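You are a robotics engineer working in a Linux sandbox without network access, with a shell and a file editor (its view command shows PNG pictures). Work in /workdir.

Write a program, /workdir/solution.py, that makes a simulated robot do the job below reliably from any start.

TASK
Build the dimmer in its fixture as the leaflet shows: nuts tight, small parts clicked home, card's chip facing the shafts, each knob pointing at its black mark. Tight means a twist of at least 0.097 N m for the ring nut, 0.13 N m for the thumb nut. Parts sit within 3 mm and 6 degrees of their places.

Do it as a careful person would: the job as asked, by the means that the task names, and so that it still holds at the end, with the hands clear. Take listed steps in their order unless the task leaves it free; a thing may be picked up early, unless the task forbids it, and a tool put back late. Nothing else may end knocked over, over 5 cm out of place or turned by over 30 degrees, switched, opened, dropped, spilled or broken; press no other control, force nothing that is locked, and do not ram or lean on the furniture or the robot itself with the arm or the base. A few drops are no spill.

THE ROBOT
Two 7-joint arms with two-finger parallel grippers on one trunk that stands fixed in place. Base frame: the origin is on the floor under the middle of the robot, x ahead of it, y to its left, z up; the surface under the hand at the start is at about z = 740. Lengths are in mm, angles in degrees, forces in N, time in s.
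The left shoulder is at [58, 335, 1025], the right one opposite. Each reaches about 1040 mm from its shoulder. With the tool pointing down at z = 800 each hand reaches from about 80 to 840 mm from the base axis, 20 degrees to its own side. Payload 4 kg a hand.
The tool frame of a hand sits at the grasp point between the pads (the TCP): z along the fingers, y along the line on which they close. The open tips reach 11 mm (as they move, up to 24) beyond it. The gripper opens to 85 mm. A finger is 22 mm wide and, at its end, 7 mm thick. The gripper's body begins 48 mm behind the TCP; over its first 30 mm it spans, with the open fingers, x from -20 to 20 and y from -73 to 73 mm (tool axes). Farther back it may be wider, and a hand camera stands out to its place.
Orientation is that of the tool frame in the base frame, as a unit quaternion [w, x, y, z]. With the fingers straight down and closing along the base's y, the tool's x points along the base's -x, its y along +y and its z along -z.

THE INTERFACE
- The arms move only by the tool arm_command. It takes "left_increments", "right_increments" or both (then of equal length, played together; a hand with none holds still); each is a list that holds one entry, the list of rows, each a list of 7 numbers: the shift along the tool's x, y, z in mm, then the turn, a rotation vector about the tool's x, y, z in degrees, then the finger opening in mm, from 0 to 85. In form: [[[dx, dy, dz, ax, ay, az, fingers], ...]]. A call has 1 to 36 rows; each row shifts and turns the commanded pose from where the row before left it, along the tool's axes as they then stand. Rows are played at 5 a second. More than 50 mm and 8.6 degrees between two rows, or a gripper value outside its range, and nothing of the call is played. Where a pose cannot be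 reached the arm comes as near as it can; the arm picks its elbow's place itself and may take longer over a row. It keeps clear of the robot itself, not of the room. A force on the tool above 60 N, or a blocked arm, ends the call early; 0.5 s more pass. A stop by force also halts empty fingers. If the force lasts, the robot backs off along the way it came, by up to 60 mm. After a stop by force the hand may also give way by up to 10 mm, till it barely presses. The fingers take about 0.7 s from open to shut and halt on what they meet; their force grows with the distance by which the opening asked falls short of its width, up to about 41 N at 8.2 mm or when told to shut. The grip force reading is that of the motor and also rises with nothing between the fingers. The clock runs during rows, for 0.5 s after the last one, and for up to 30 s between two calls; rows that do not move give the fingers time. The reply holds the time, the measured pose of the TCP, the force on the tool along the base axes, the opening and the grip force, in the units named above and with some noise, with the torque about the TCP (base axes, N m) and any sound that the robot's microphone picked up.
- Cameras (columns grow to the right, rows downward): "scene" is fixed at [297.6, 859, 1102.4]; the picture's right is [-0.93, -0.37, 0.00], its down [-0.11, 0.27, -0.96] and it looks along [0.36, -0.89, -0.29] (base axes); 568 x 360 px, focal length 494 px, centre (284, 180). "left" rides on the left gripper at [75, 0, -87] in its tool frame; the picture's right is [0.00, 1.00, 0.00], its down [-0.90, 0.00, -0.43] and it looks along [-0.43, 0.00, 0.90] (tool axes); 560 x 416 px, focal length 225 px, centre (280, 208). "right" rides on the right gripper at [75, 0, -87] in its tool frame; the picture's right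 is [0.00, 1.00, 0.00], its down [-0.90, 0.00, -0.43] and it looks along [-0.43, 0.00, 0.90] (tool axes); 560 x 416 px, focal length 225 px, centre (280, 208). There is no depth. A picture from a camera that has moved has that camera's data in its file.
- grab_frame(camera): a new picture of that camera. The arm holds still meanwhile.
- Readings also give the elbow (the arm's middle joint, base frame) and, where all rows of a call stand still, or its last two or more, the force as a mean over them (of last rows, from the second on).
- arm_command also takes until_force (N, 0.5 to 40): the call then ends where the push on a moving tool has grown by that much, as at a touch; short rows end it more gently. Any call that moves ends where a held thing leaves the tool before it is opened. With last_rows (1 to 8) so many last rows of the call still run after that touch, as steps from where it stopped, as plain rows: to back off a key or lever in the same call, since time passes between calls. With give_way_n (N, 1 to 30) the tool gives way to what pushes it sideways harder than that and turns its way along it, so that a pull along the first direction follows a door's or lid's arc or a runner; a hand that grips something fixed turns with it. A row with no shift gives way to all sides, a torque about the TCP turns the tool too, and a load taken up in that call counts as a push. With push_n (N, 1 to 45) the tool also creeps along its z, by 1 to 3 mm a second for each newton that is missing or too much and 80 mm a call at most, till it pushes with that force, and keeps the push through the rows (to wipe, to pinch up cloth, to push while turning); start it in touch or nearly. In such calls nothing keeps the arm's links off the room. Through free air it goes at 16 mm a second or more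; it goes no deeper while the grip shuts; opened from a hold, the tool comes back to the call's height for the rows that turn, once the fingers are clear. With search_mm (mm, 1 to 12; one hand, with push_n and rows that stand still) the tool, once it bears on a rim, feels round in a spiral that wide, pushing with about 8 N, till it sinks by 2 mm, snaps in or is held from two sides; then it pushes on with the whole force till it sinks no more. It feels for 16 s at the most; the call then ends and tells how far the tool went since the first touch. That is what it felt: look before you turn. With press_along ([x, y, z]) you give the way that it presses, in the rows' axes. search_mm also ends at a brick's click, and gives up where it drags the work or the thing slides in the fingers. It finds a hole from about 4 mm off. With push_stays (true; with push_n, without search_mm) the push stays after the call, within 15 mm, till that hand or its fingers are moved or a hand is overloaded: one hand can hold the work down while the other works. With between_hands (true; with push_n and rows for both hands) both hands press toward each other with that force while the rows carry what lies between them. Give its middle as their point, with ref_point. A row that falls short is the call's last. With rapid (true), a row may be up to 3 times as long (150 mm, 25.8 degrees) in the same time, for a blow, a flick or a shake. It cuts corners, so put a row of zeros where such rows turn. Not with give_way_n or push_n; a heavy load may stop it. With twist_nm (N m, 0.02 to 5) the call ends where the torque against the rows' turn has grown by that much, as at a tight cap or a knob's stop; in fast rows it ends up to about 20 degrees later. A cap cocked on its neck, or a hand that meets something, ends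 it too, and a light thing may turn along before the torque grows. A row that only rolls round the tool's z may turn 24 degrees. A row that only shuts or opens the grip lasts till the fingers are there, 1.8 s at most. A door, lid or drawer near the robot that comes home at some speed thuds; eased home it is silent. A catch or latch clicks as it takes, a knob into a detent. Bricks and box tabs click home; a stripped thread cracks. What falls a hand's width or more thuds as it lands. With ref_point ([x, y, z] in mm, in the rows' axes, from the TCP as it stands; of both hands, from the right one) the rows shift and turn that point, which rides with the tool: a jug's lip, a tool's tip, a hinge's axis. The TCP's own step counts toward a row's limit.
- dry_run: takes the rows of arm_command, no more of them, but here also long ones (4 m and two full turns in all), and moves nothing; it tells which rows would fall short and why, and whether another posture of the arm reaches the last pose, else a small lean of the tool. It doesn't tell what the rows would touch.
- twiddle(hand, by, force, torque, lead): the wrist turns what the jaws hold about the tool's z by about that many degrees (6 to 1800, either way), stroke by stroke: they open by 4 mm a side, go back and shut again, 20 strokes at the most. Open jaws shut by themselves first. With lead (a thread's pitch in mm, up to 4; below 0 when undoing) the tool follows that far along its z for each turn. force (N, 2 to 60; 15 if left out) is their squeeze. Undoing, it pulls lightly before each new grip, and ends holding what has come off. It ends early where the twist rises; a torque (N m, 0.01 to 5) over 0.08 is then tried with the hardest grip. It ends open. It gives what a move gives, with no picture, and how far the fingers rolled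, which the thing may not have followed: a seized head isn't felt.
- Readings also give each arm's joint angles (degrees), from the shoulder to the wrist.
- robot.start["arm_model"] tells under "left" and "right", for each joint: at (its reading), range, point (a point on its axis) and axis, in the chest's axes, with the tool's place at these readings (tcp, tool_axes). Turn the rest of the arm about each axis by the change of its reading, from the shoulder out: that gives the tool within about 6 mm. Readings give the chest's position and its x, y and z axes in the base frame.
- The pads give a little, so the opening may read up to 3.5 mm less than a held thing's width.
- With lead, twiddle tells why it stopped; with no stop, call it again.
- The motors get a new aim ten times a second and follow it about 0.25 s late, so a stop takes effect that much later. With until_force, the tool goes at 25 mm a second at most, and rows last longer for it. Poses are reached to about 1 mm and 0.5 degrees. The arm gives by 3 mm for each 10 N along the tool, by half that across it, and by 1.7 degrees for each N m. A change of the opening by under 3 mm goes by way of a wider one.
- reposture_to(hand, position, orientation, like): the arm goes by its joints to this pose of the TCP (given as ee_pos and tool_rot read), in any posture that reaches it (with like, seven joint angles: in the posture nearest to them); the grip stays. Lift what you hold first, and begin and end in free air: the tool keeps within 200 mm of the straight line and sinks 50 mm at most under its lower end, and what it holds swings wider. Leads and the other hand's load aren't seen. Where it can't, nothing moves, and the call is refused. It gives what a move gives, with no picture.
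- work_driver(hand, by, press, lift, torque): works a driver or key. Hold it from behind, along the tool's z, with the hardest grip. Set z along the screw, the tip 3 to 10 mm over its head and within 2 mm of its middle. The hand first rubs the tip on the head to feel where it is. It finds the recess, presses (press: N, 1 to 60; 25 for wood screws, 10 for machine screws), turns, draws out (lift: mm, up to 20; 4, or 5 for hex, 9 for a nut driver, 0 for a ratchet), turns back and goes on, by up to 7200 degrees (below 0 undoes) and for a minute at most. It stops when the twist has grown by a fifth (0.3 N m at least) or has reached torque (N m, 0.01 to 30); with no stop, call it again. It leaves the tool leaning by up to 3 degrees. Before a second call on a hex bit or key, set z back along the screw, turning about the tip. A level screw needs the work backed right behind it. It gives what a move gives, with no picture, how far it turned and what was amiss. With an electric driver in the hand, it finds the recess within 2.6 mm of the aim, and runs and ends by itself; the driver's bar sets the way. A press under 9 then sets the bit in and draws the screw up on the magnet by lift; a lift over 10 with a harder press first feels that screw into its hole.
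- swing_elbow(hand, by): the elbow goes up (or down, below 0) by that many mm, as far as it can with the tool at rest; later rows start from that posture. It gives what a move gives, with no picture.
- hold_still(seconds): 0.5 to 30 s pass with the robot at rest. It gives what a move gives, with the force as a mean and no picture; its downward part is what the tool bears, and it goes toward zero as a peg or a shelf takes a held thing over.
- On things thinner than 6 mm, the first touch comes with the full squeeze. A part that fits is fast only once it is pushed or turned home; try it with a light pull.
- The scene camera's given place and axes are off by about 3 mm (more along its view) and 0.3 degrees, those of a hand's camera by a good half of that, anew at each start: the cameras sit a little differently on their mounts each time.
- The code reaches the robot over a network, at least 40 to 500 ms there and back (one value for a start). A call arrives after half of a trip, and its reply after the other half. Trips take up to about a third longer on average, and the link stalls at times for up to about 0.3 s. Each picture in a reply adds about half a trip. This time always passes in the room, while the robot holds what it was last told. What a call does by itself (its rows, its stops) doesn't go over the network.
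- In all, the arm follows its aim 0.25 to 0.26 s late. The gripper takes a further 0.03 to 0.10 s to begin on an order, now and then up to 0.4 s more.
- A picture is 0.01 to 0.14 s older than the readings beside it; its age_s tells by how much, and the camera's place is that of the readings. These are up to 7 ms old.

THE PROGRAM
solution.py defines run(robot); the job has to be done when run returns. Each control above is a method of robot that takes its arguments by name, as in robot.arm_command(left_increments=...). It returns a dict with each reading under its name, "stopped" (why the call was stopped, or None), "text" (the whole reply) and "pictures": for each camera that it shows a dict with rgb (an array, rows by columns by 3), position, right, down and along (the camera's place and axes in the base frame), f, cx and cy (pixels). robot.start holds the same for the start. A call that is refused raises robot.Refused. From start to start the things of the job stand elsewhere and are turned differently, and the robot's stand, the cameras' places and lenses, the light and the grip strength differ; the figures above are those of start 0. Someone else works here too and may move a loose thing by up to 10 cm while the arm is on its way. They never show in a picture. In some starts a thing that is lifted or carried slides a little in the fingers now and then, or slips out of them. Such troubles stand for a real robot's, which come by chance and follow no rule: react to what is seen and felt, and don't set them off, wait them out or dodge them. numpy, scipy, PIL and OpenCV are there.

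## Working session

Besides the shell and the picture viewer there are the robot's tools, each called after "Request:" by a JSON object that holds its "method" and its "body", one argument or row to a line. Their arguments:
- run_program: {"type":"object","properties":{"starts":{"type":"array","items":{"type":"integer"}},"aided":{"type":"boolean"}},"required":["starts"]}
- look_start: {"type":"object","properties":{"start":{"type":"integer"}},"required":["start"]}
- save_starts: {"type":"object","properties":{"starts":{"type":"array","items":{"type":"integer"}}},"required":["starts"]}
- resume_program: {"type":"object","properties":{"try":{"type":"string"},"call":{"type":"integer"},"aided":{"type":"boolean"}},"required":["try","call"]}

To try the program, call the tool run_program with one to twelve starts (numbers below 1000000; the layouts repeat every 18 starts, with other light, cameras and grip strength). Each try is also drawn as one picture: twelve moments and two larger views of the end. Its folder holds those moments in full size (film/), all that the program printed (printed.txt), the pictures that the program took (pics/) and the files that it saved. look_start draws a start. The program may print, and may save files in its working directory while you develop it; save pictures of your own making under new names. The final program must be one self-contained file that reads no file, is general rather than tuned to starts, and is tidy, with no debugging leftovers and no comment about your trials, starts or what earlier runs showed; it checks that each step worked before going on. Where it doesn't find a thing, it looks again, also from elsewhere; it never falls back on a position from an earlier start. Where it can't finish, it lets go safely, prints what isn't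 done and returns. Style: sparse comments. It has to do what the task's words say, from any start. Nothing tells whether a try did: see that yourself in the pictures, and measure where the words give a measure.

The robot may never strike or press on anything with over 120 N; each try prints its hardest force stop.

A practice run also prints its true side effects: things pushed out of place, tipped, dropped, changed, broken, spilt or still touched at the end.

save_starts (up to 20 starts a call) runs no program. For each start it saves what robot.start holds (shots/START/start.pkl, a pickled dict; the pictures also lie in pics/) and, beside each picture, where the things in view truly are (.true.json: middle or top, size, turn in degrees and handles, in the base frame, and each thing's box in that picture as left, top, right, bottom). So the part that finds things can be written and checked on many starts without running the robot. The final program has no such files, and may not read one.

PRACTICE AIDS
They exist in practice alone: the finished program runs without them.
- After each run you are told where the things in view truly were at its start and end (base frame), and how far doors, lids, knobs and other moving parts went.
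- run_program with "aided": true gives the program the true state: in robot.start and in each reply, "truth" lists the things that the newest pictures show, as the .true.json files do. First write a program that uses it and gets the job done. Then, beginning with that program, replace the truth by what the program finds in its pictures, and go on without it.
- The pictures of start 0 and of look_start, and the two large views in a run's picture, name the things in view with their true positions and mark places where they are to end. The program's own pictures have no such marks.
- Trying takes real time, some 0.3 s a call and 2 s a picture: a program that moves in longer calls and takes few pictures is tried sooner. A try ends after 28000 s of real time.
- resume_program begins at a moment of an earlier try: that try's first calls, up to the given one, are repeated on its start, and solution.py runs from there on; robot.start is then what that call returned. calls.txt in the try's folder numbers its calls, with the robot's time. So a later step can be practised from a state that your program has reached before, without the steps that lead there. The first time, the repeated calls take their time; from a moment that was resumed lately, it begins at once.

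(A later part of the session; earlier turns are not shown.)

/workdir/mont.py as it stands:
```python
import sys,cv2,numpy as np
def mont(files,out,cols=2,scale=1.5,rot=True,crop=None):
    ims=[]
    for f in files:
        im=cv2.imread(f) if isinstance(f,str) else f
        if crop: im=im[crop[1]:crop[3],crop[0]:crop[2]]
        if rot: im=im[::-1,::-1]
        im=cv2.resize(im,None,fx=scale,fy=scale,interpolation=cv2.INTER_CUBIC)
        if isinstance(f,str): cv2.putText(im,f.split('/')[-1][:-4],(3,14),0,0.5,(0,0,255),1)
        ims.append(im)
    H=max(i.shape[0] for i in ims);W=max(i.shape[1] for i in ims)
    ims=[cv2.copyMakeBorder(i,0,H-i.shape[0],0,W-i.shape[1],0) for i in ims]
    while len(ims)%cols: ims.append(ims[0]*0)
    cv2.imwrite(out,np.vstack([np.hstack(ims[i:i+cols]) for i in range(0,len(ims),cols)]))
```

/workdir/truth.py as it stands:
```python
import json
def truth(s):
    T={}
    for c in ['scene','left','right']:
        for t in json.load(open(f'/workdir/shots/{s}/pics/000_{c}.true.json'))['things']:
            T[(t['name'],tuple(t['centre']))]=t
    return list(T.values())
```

View /workdir/start0/pics/000_scene.png

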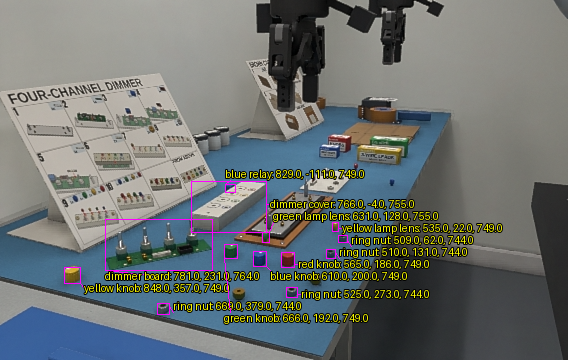

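View /workdir/v/a.png

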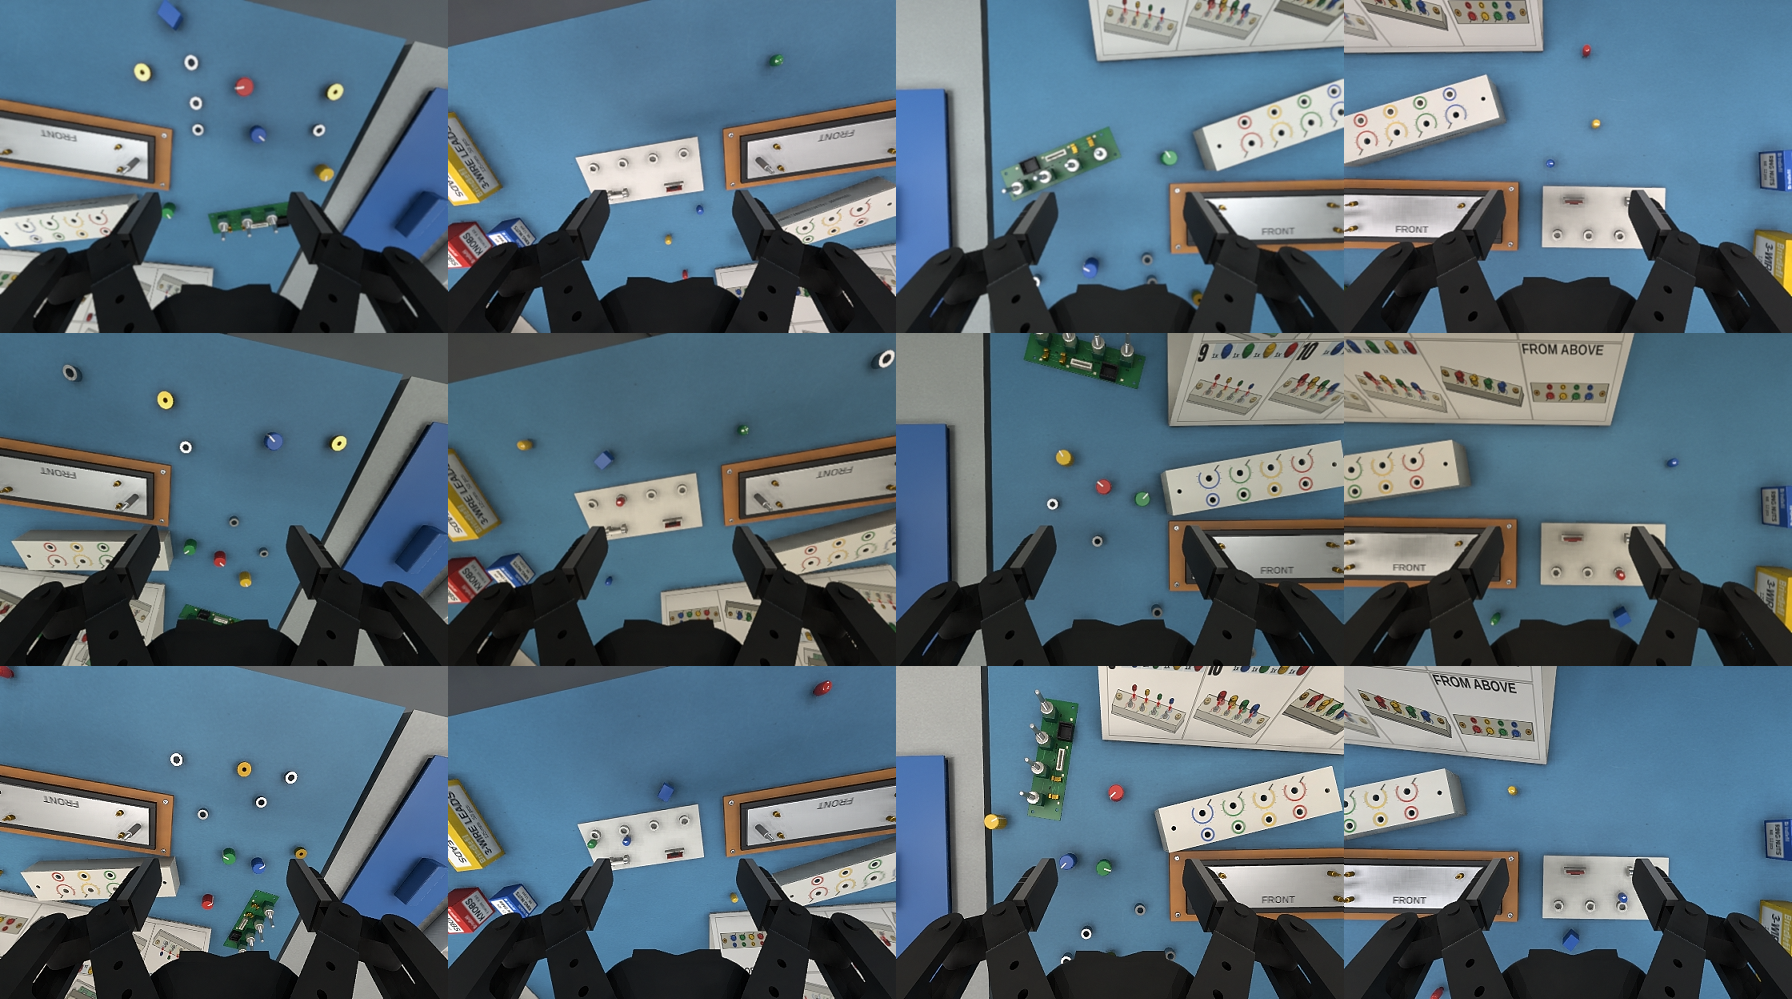

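```bash
cd /workdir && cat g2.py | head -60; python -c "
from truth import truth
for s in (12,16):
    print(s)
    for t in sorted(truth(s),key=lambda t:t['name']): print({k:v for k,v in t.items() if k!='box'})
"
```

```text
from geo import *
import io,contextlib
L=pickle.load(open('runs/003_start0/log.pkl','rb'))
exec(open('g1.py').read().split("v=dict")[0].split("V=[")[1].split('\n',1)[1])
v1=pickle.load(open('g1.pkl','rb')); c={k:v1[k] for k in CAM}
for i,l in enumerate(L):
    if l['tag']=='fix':
        with contextlib.redirect_stdout(io.StringIO()): v=fit([l],fix,v1,['x','y','z','yaw'],rs=(2,1.5))
        print(i,l['h'],[round(float(v[k]-v1[k]),2) for k in ['x','y','z','yaw']],end='; ')
print()
T=lambda *t:[l for l in L if l['tag'] in t]
def board(v):
    m=M(); m.box(0,0,v['hx'],v['hy'],0,v['t'],6,20)
    for x,y in((17,78),(-17,78),(17,-70),(-17,-78)): m.circ(x+v['hdx'],y+v['hdy'],v['t'],v['hr'],8)
    for y in(60,20,-20,-60):
        y=y*v['ps']; x=v['px']
        m.box(x,y,v['ax'],v['ax'],v['t'],v['az'],3,3,2); m.cyl(x,y,v['cr'],v['az'],v['cz'],14,2); m.cyl(x,y,v['br'],v['cz'],v['bz'],8,3); m.cyl(x,y,v['sr'],v['bz'],v['sz'],8,4)
    m.box(v['kx'],v['ky'],v['khx'],v['khy'],v['t'],v['kz'],5,5,2); m.rect(v['kx'],v['ky'],v['kix'],v['kiy'],v['kz'],4,4)
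    m.box(v['ex'],v['ey'],v['ehx'],v['ehy'],v['t'],v['ez'],2,8,1); m.rect(v['ex'],v['ey'],v['eix'],v['eiy'],v['ez'],1,6)
    for g in(-1,1): m.box(v['fx'],v['fy']+g*v['fd'],v['fhx'],v['fhy'],v['t'],v['fz'],3,2,1)
    return m.done()
v=dict(c,x=781,y=231,z=740,yaw=139,hx=24,hy=85,t=1.6,hdx=0,hdy=0,hr=2,ps=1,px=-10,ax=8.5,az=12,cr=8.5,cz=20,br=3.8,bz=33,sr=3,sz=49,kx=14,ky=40,khx=9.5,khy=12,kz=9,kix=8,kiy=10,
 ex=14,ey=0,ehx=3.6,ehy=15,ez=7,eix=1.2,eiy=12.5,fx=14,fy=-40,fd=12,fhx=6.5,fhy=3,fz=9)
V=T('board')
v=fit(V,board,v,['x','y','yaw','sz','cz','az'],rs=(5,4,3))
v=fit(V,board,v,[k for k in v if k not in CAM and k!='z'],rs=(3,3,2,2,1.5,1.5))
m=board(v); ims=[draw(V[i],v,m,size=840) for i in (2,6)]
def cover(v):
    m=M(); m.box(0,0,v['hx'],v['hy'],0,v['t'],6,20,3,True)
    for y in(60,20,-20,-60):
        y=y*v['ps']
        m.circ(v['px'],y,v['t'],v['pr']); m.circ(v['lx_'],y,v['t'],v['lr'])
        for r in('r1','r2'): m.circ(v['px'],y,v['t'],v[r],14,-125,125)
        for r in('r3','r4'): m.circ(v['lx_'],y,v['t'],v[r],12)
    for g in(-1,1): m.circ(0,g*v['sy'],v['t'],v['sr'],8)
    return m.done()
v=dict(c,x=766,y=-4,z=740,yaw=181,hx=29,hy=113,t=30,ps=1,px=-10,pr=4.2,lx_=18,lr=4,r1=12,r2=14,r3=6.7,r4=8.8,sy=100,sr=3)
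V=T('cover')+[L[i] for i in(0,5,6)]
v=fit(V,cover,v,['x','y','yaw'],rs=(4,3)); v=fit(V,cover,v,[k for k in v if k not in CAM and k!='z'],rs=(3,2,2,1.5))
def rnd(v):
    m=M(); m.cyl(0,0,v['r'],v['z0'],v['z1'],24,5,True)
    if 'hr' in v: m.circ(0,0,v['z1'],v['hr'])
    if 'sr' in v: m.cyl(0,0,v['sr'],0,v['z0'],0,3,True)
    return m.done()
ims2=[]
for n,V,d in [('knob',T('knob'),dict(x=610,y=200,r=10.2,z0=0,z1=18)),('ring',T('nut','knob')[:1]+T('nut'),dict(x=525,y=273,r=7.5,z0=0,z1=9,hr=4.2)),
   ('thumb',T('nut'),dict(x=503,y=228,r=9,z0=4,z1=12,hr=2.6,sr=4.5)),('lens',T('lens')+[L[1],L[2],L[6]],dict(x=535,y=22,r=6,z0=6,z1=15,sr=3.3))]:
    print(n); v=fit(V,rnd,dict(c,z=740,yaw=0,**d),['x','y'],rs=(6,4,3)); v=fit(V,rnd,v,list(d),rs=(3,2,2,1.5)); ims2.append(draw(V[0 if n=='lens' else -1],v,rnd(v),pad=8,size=280))
def relay(v):
    m=M(); m.box(0,0,v['hx'],v['hy'],v['z0'],v['z1'],5,5,4,True); return m.done()
d=dict(x=829,y=-111,yaw=-3,hx=7.5,hy=9.5,z0=3,z1=18); V=T('relay')+[L[13]];v=fit(V,relay,dict(c,z=740,**d),list(d),rs=(3,2,2,1.5)); ims2.append(draw(V[1],v,relay(v),pad=8,size=280))
def tray(v):
    m=M(); m.box(0,0,v['hx'],v['hy'],0,v['t'],8,16)
    m.box(v['cx'],v['cy'],v['chx'],v['chy'],v['t'],v['cz'],2,6,1); m.box(v['dx'],v['cy'],v['dhx'],v['dhy'],v['cz'],v['dz'],1,6,3)
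    for g in (-1,1): m.seg((v['fx'],v['fy']-15,v['fz']),(v['fx'],v['fy']+15,v['fz']),10,g*v['fr'])
    for k in (-1.5,-.5,.5,1.5): m.cyl(v['ux'],k*v['up'],v['ur'],v['t'],v['uz'],12,0); m.circ(v['ux'],k*v['up'],v['uz'],v['ui'])
    return m.done()
d=dict(x=638,y=-280,yaw=0,hx=41,hy=78,t=4,cx=26,cy=45,chx=3.6,chy=15,cz=10,dx=27,dhx=.8,dhy=12,dz=23,fx=26,fy=-45,fz=15,fr=3,ux=-24,up=40,ur=7,uz=10,ui=4)
V=T('card','fuse','tray');v=fit(V,tray,dict(c,z=740,**d),['x','y','hx','hy','ux','up'],rs=(10,8,6,4));v=fit(V,tray,v,list(d),rs=(4,3,2,2,1.5)); ims+=[draw(V[i],v,tray(v),size=840)[:420] for i in (0,5)]
mont([i[:420] for i in ims],'v/a.png',scale=1); mont(ims2,'v/b.png',cols=5,scale=1)
12
{'name': 'blue knob', 'centre': [641.0, 338.0, 749.0], 'size': [21.0, 21.0, 18.0], 'yaw': -132.0, 'tilt': 0, 'foot_top_z': [740.0, 758.0]}
{'name': 'blue relay', 'centre': [466.0, -266.0, 749.0], 'size': [19.0, 15.0, 18.0], 'yaw': -36.0, 'tilt': 0, 'foot_top_z': [740.0, 758.0]}
{'name': 'ceramic fuse', 'centre': [614.0, -275.0, 755.0], 'size': [32.0, 6.0, 6.0], 'yaw': -90.0, 'tilt': 9, 'foot_top_z': [752.0, 759.0]}
{'name': 'dimmer board', 'centre': [742.0, 259.0, 764.0], 'size': [170.0, 48.0, 49.0], 'yaw': -90.0, 'tilt': 0, 'foot_top_z': [740.0, 789.0]}
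{'name': 'dimmer cover', 'centre': [725.0, -58.0, 755.0], 'size': [226.0, 58.0, 30.0], 'yaw': -105.0, 'tilt': 0, 'foot_top_z': [740.0, 770.0]}
{'name': 'green knob', 'centre': [751.0, 117.0, 749.0], 'size': [21.0, 21.0, 18.0], 'yaw': -156.0, 'tilt': 0, 'foot_top_z': [740.0, 758.0]}
{'name': 'green lamp lens', 'centre': [516.0, 121.0, 749.0], 'size': [12.0, 12.0, 18.0], 'yaw': 127.0, 'tilt': 0, 'foot_top_z': [740.0, 758.0]}
{'name': 'red driver card', 'centre': [614.0, -185.0, 753.0], 'size': [24.0, 4.0, 19.0], 'yaw': -90.0, 'tilt': 0, 'foot_top_z': [744.0, 763.0]}
{'name': 'red knob', 'centre': [656.0, 254.0, 749.0], 'size': [21.0, 21.0, 18.0], 'yaw': 162.0, 'tilt': 0, 'foot_top_z': [740.0, 758.0]}
{'name': 'red lamp lens', 'centre': [519.0, -282.0, 749.0], 'size': [12.0, 12.0, 18.0], 'yaw': 134.0, 'tilt': 0, 'foot_top_z': [740.0, 758.0]}
{'name': 'ring nut', 'centre': [594.0, 382.0, 744.0], 'size': [15.0, 15.0, 9.0], 'yaw': -144.0, 'tilt': 0, 'foot_top_z': [740.0, 749.0]}
{'name': 'ring nut', 'centre': [597.0, 274.0, 744.0], 'size': [15.0, 15.0, 9.0], 'yaw': -61.0, 'tilt': 0, 'foot_top_z': [740.0, 749.0]}
{'name': 'ring nut', 'centre': [568.0, 325.0, 744.0], 'size': [15.0, 15.0, 9.0], 'yaw': -76.0, 'tilt': 0, 'foot_top_z': [740.0, 749.0]}
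{'name': 'ring nut', 'centre': [445.0, 123.0, 744.0], 'size': [15.0, 15.0, 9.0], 'yaw': 101.0, 'tilt': 0, 'foot_top_z': [740.0, 749.0]}
{'name': 'yellow knob', 'centre': [731.0, 398.0, 749.0], 'size': [21.0, 21.0, 18.0], 'yaw': 144.0, 'tilt': 0, 'foot_top_z': [740.0, 758.0]}
{'name': 'yellow lamp lens', 'centre': [673.0, -232.0, 749.0], 'size': [12.0, 12.0, 18.0], 'yaw': -4.0, 'tilt': 0, 'foot_top_z': [740.0, 758.0]}
16
{'name': 'blue knob', 'centre': [583.0, 196.0, 749.0], 'size': [21.0, 21.0, 18.0], 'yaw': -95.0, 'tilt': 0, 'foot_top_z': [740.0, 758.0]}
{'name': 'blue relay', 'centre': [722.0, -247.0, 749.0], 'size': [19.0, 15.0, 18.0], 'yaw': 88.0, 'tilt': 0, 'foot_top_z': [740.0, 758.0]}
{'name': 'ceramic fuse', 'centre': [614.0, -375.0, 755.0], 'size': [32.0, 6.0, 6.0], 'yaw': -90.0, 'tilt': 9, 'foot_top_z': [752.0, 759.0]}
{'name': 'dimmer board', 'centre': [721.0, 233.0, 764.0], 'size': [170.0, 48.0, 49.0], 'yaw': -104.0, 'tilt': 0, 'foot_top_z': [740.0, 789.0]}
{'name': 'dimmer cover', 'centre': [727.0, -65.0, 755.0], 'size': [226.0, 58.0, 30.0], 'yaw': -92.0, 'tilt': 0, 'foot_top_z': [740.0, 770.0]}
{'name': 'green knob', 'centre': [585.0, 149.0, 749.0], 'size': [21.0, 21.0, 18.0], 'yaw': 12.0, 'tilt': 0, 'foot_top_z': [740.0, 758.0]}
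{'name': 'green lamp lens', 'centre': [538.0, -469.0, 749.0], 'size': [12.0, 12.0, 18.0], 'yaw': 16.0, 'tilt': 0, 'foot_top_z': [740.0, 758.0]}
{'name': 'red driver card', 'centre': [614.0, -285.0, 753.0], 'size': [24.0, 4.0, 19.0], 'yaw': -90.0, 'tilt': 0, 'foot_top_z': [744.0, 763.0]}
{'name': 'red knob', 'centre': [631.0, 145.0, 749.0], 'size': [21.0, 21.0, 18.0], 'yaw': 165.0, 'tilt': 0, 'foot_top_z': [740.0, 758.0]}
{'name': 'red lamp lens', 'centre': [456.0, -276.0, 749.0], 'size': [12.0, 12.0, 18.0], 'yaw': -93.0, 'tilt': 0, 'foot_top_z': [740.0, 758.0]}
{'name': 'ring nut', 'centre': [457.0, 308.0, 744.0], 'size': [15.0, 15.0, 9.0], 'yaw': 177.0, 'tilt': 0, 'foot_top_z': [740.0, 749.0]}
{'name': 'ring nut', 'centre': [603.0, 275.0, 744.0], 'size': [15.0, 15.0, 9.0], 'yaw': 48.0, 'tilt': 0, 'foot_top_z': [740.0, 749.0]}
{'name': 'ring nut', 'centre': [430.0, 122.0, 744.0], 'size': [15.0, 15.0, 9.0], 'yaw': 71.0, 'tilt': 0, 'foot_top_z': [740.0, 749.0]}
{'name': 'ring nut', 'centre': [499.0, 41.0, 744.0], 'size': [15.0, 15.0, 9.0], 'yaw': 0.0, 'tilt': 0, 'foot_top_z': [740.0, 749.0]}
{'name': 'yellow knob', 'centre': [559.0, 265.0, 749.0], 'size': [21.0, 21.0, 18.0], 'yaw': -1.0, 'tilt': 0, 'foot_top_z': [740.0, 758.0]}
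{'name': 'yellow lamp lens', 'centre': [763.0, -232.0, 749.0], 'size': [12.0, 12.0, 18.0], 'yaw': -16.0, 'tilt': 0, 'foot_top_z': [740.0, 758.0]}
```

```bash
cd /workdir && python -c "
import pickle
from mont import mont
L=pickle.load(open('runs/003_start0/log.pkl','rb'))
print([(i,l['h'][0],l['tag'],[round(x) for x in l['pos']],round(l['w'])) for i,l in enumerate(L)])
"
```

```text
[(0, 'l', 'fix', [640, 0, 901], 85), (1, 'l', 'fix', [641, 0, 880], 85), (2, 'l', 'fix', [640, 0, 880], 85), (3, 'l', 'fix', [640, 0, 880], 85), (4, 'l', 'fix', [641, 0, 880], 85), (5, 'l', 'fix', [640, -1, 859], 85), (6, 'l', 'fix', [621, 0, 860], 85), (7, 'l', 'fix', [660, -80, 830], 85), (8, 'l', 'fix', [659, -3, 832], 85), (9, 'l', 'fix', [658, 80, 832], 85), (10, 'l', 'fix', [701, 80, 830], 85), (11, 'l', 'fix', [661, 80, 791], 85), (12, 'l', 'cover', [790, 40, 809], 85), (13, 'l', 'cover', [789, -41, 809], 85), (14, 'l', 'cover', [831, 0, 850], 85), (15, 'l', 'board', [761, 232, 859], 85), (16, 'l', 'board', [770, 231, 830], 85), (17, 'l', 'board', [770, 199, 820], 85), (18, 'l', 'board', [791, 269, 820], 85), (19, 'l', 'board', [761, 230, 830], 85), (20, 'l', 'board', [750, 250, 829], 85), (21, 'l', 'board', [731, 289, 829], 85), (22, 'l', 'knob', [600, 199, 785], 85), (23, 'l', 'knob', [600, 199, 786], 85), (24, 'l', 'nut', [520, 250, 776], 85), (25, 'l', 'nut', [530, 249, 775], 85), (26, 'l', 'lens', [535, 38, 786], 85), (27, 'l', 'lens', [535, 29, 785], 85), (28, 'r', 'fix', [640, -2, 900], 85), (29, 'r', 'fix', [640, -1, 880], 85), (30, 'r', 'fix', [640, 0, 880], 85), (31, 'r', 'fix', [640, 0, 881], 85), (32, 'r', 'fix', [640, 0, 859], 85), (33, 'r', 'relay', [819, -111, 810], 85), (34, 'r', 'relay', [850, -110, 799], 85), (35, 'r', 'card', [662, -232, 784], 85), (36, 'r', 'card',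 [675, -234, 784], 85), (37, 'r', 'fuse', [676, -323, 785], 85), (38, 'r', 'fuse', [675, -324, 785], 85), (39, 'r', 'tray', [665, -280, 799], 85), (40, 'r', 'tray', [664, -280, 799], 85)]
```

```bash
cd /workdir && python -c "
import pickle
from mont import mont
L=pickle.load(open('runs/003_start0/log.pkl','rb'))
mont([L[i]['pic']['rgb'][...,::-1].copy() for i in (1,9,12,16,20,22,24,26,34,35,37,40)],'v/a.png',cols=3,scale=1.1,rot=False)
"
```

```text
(no output)
```

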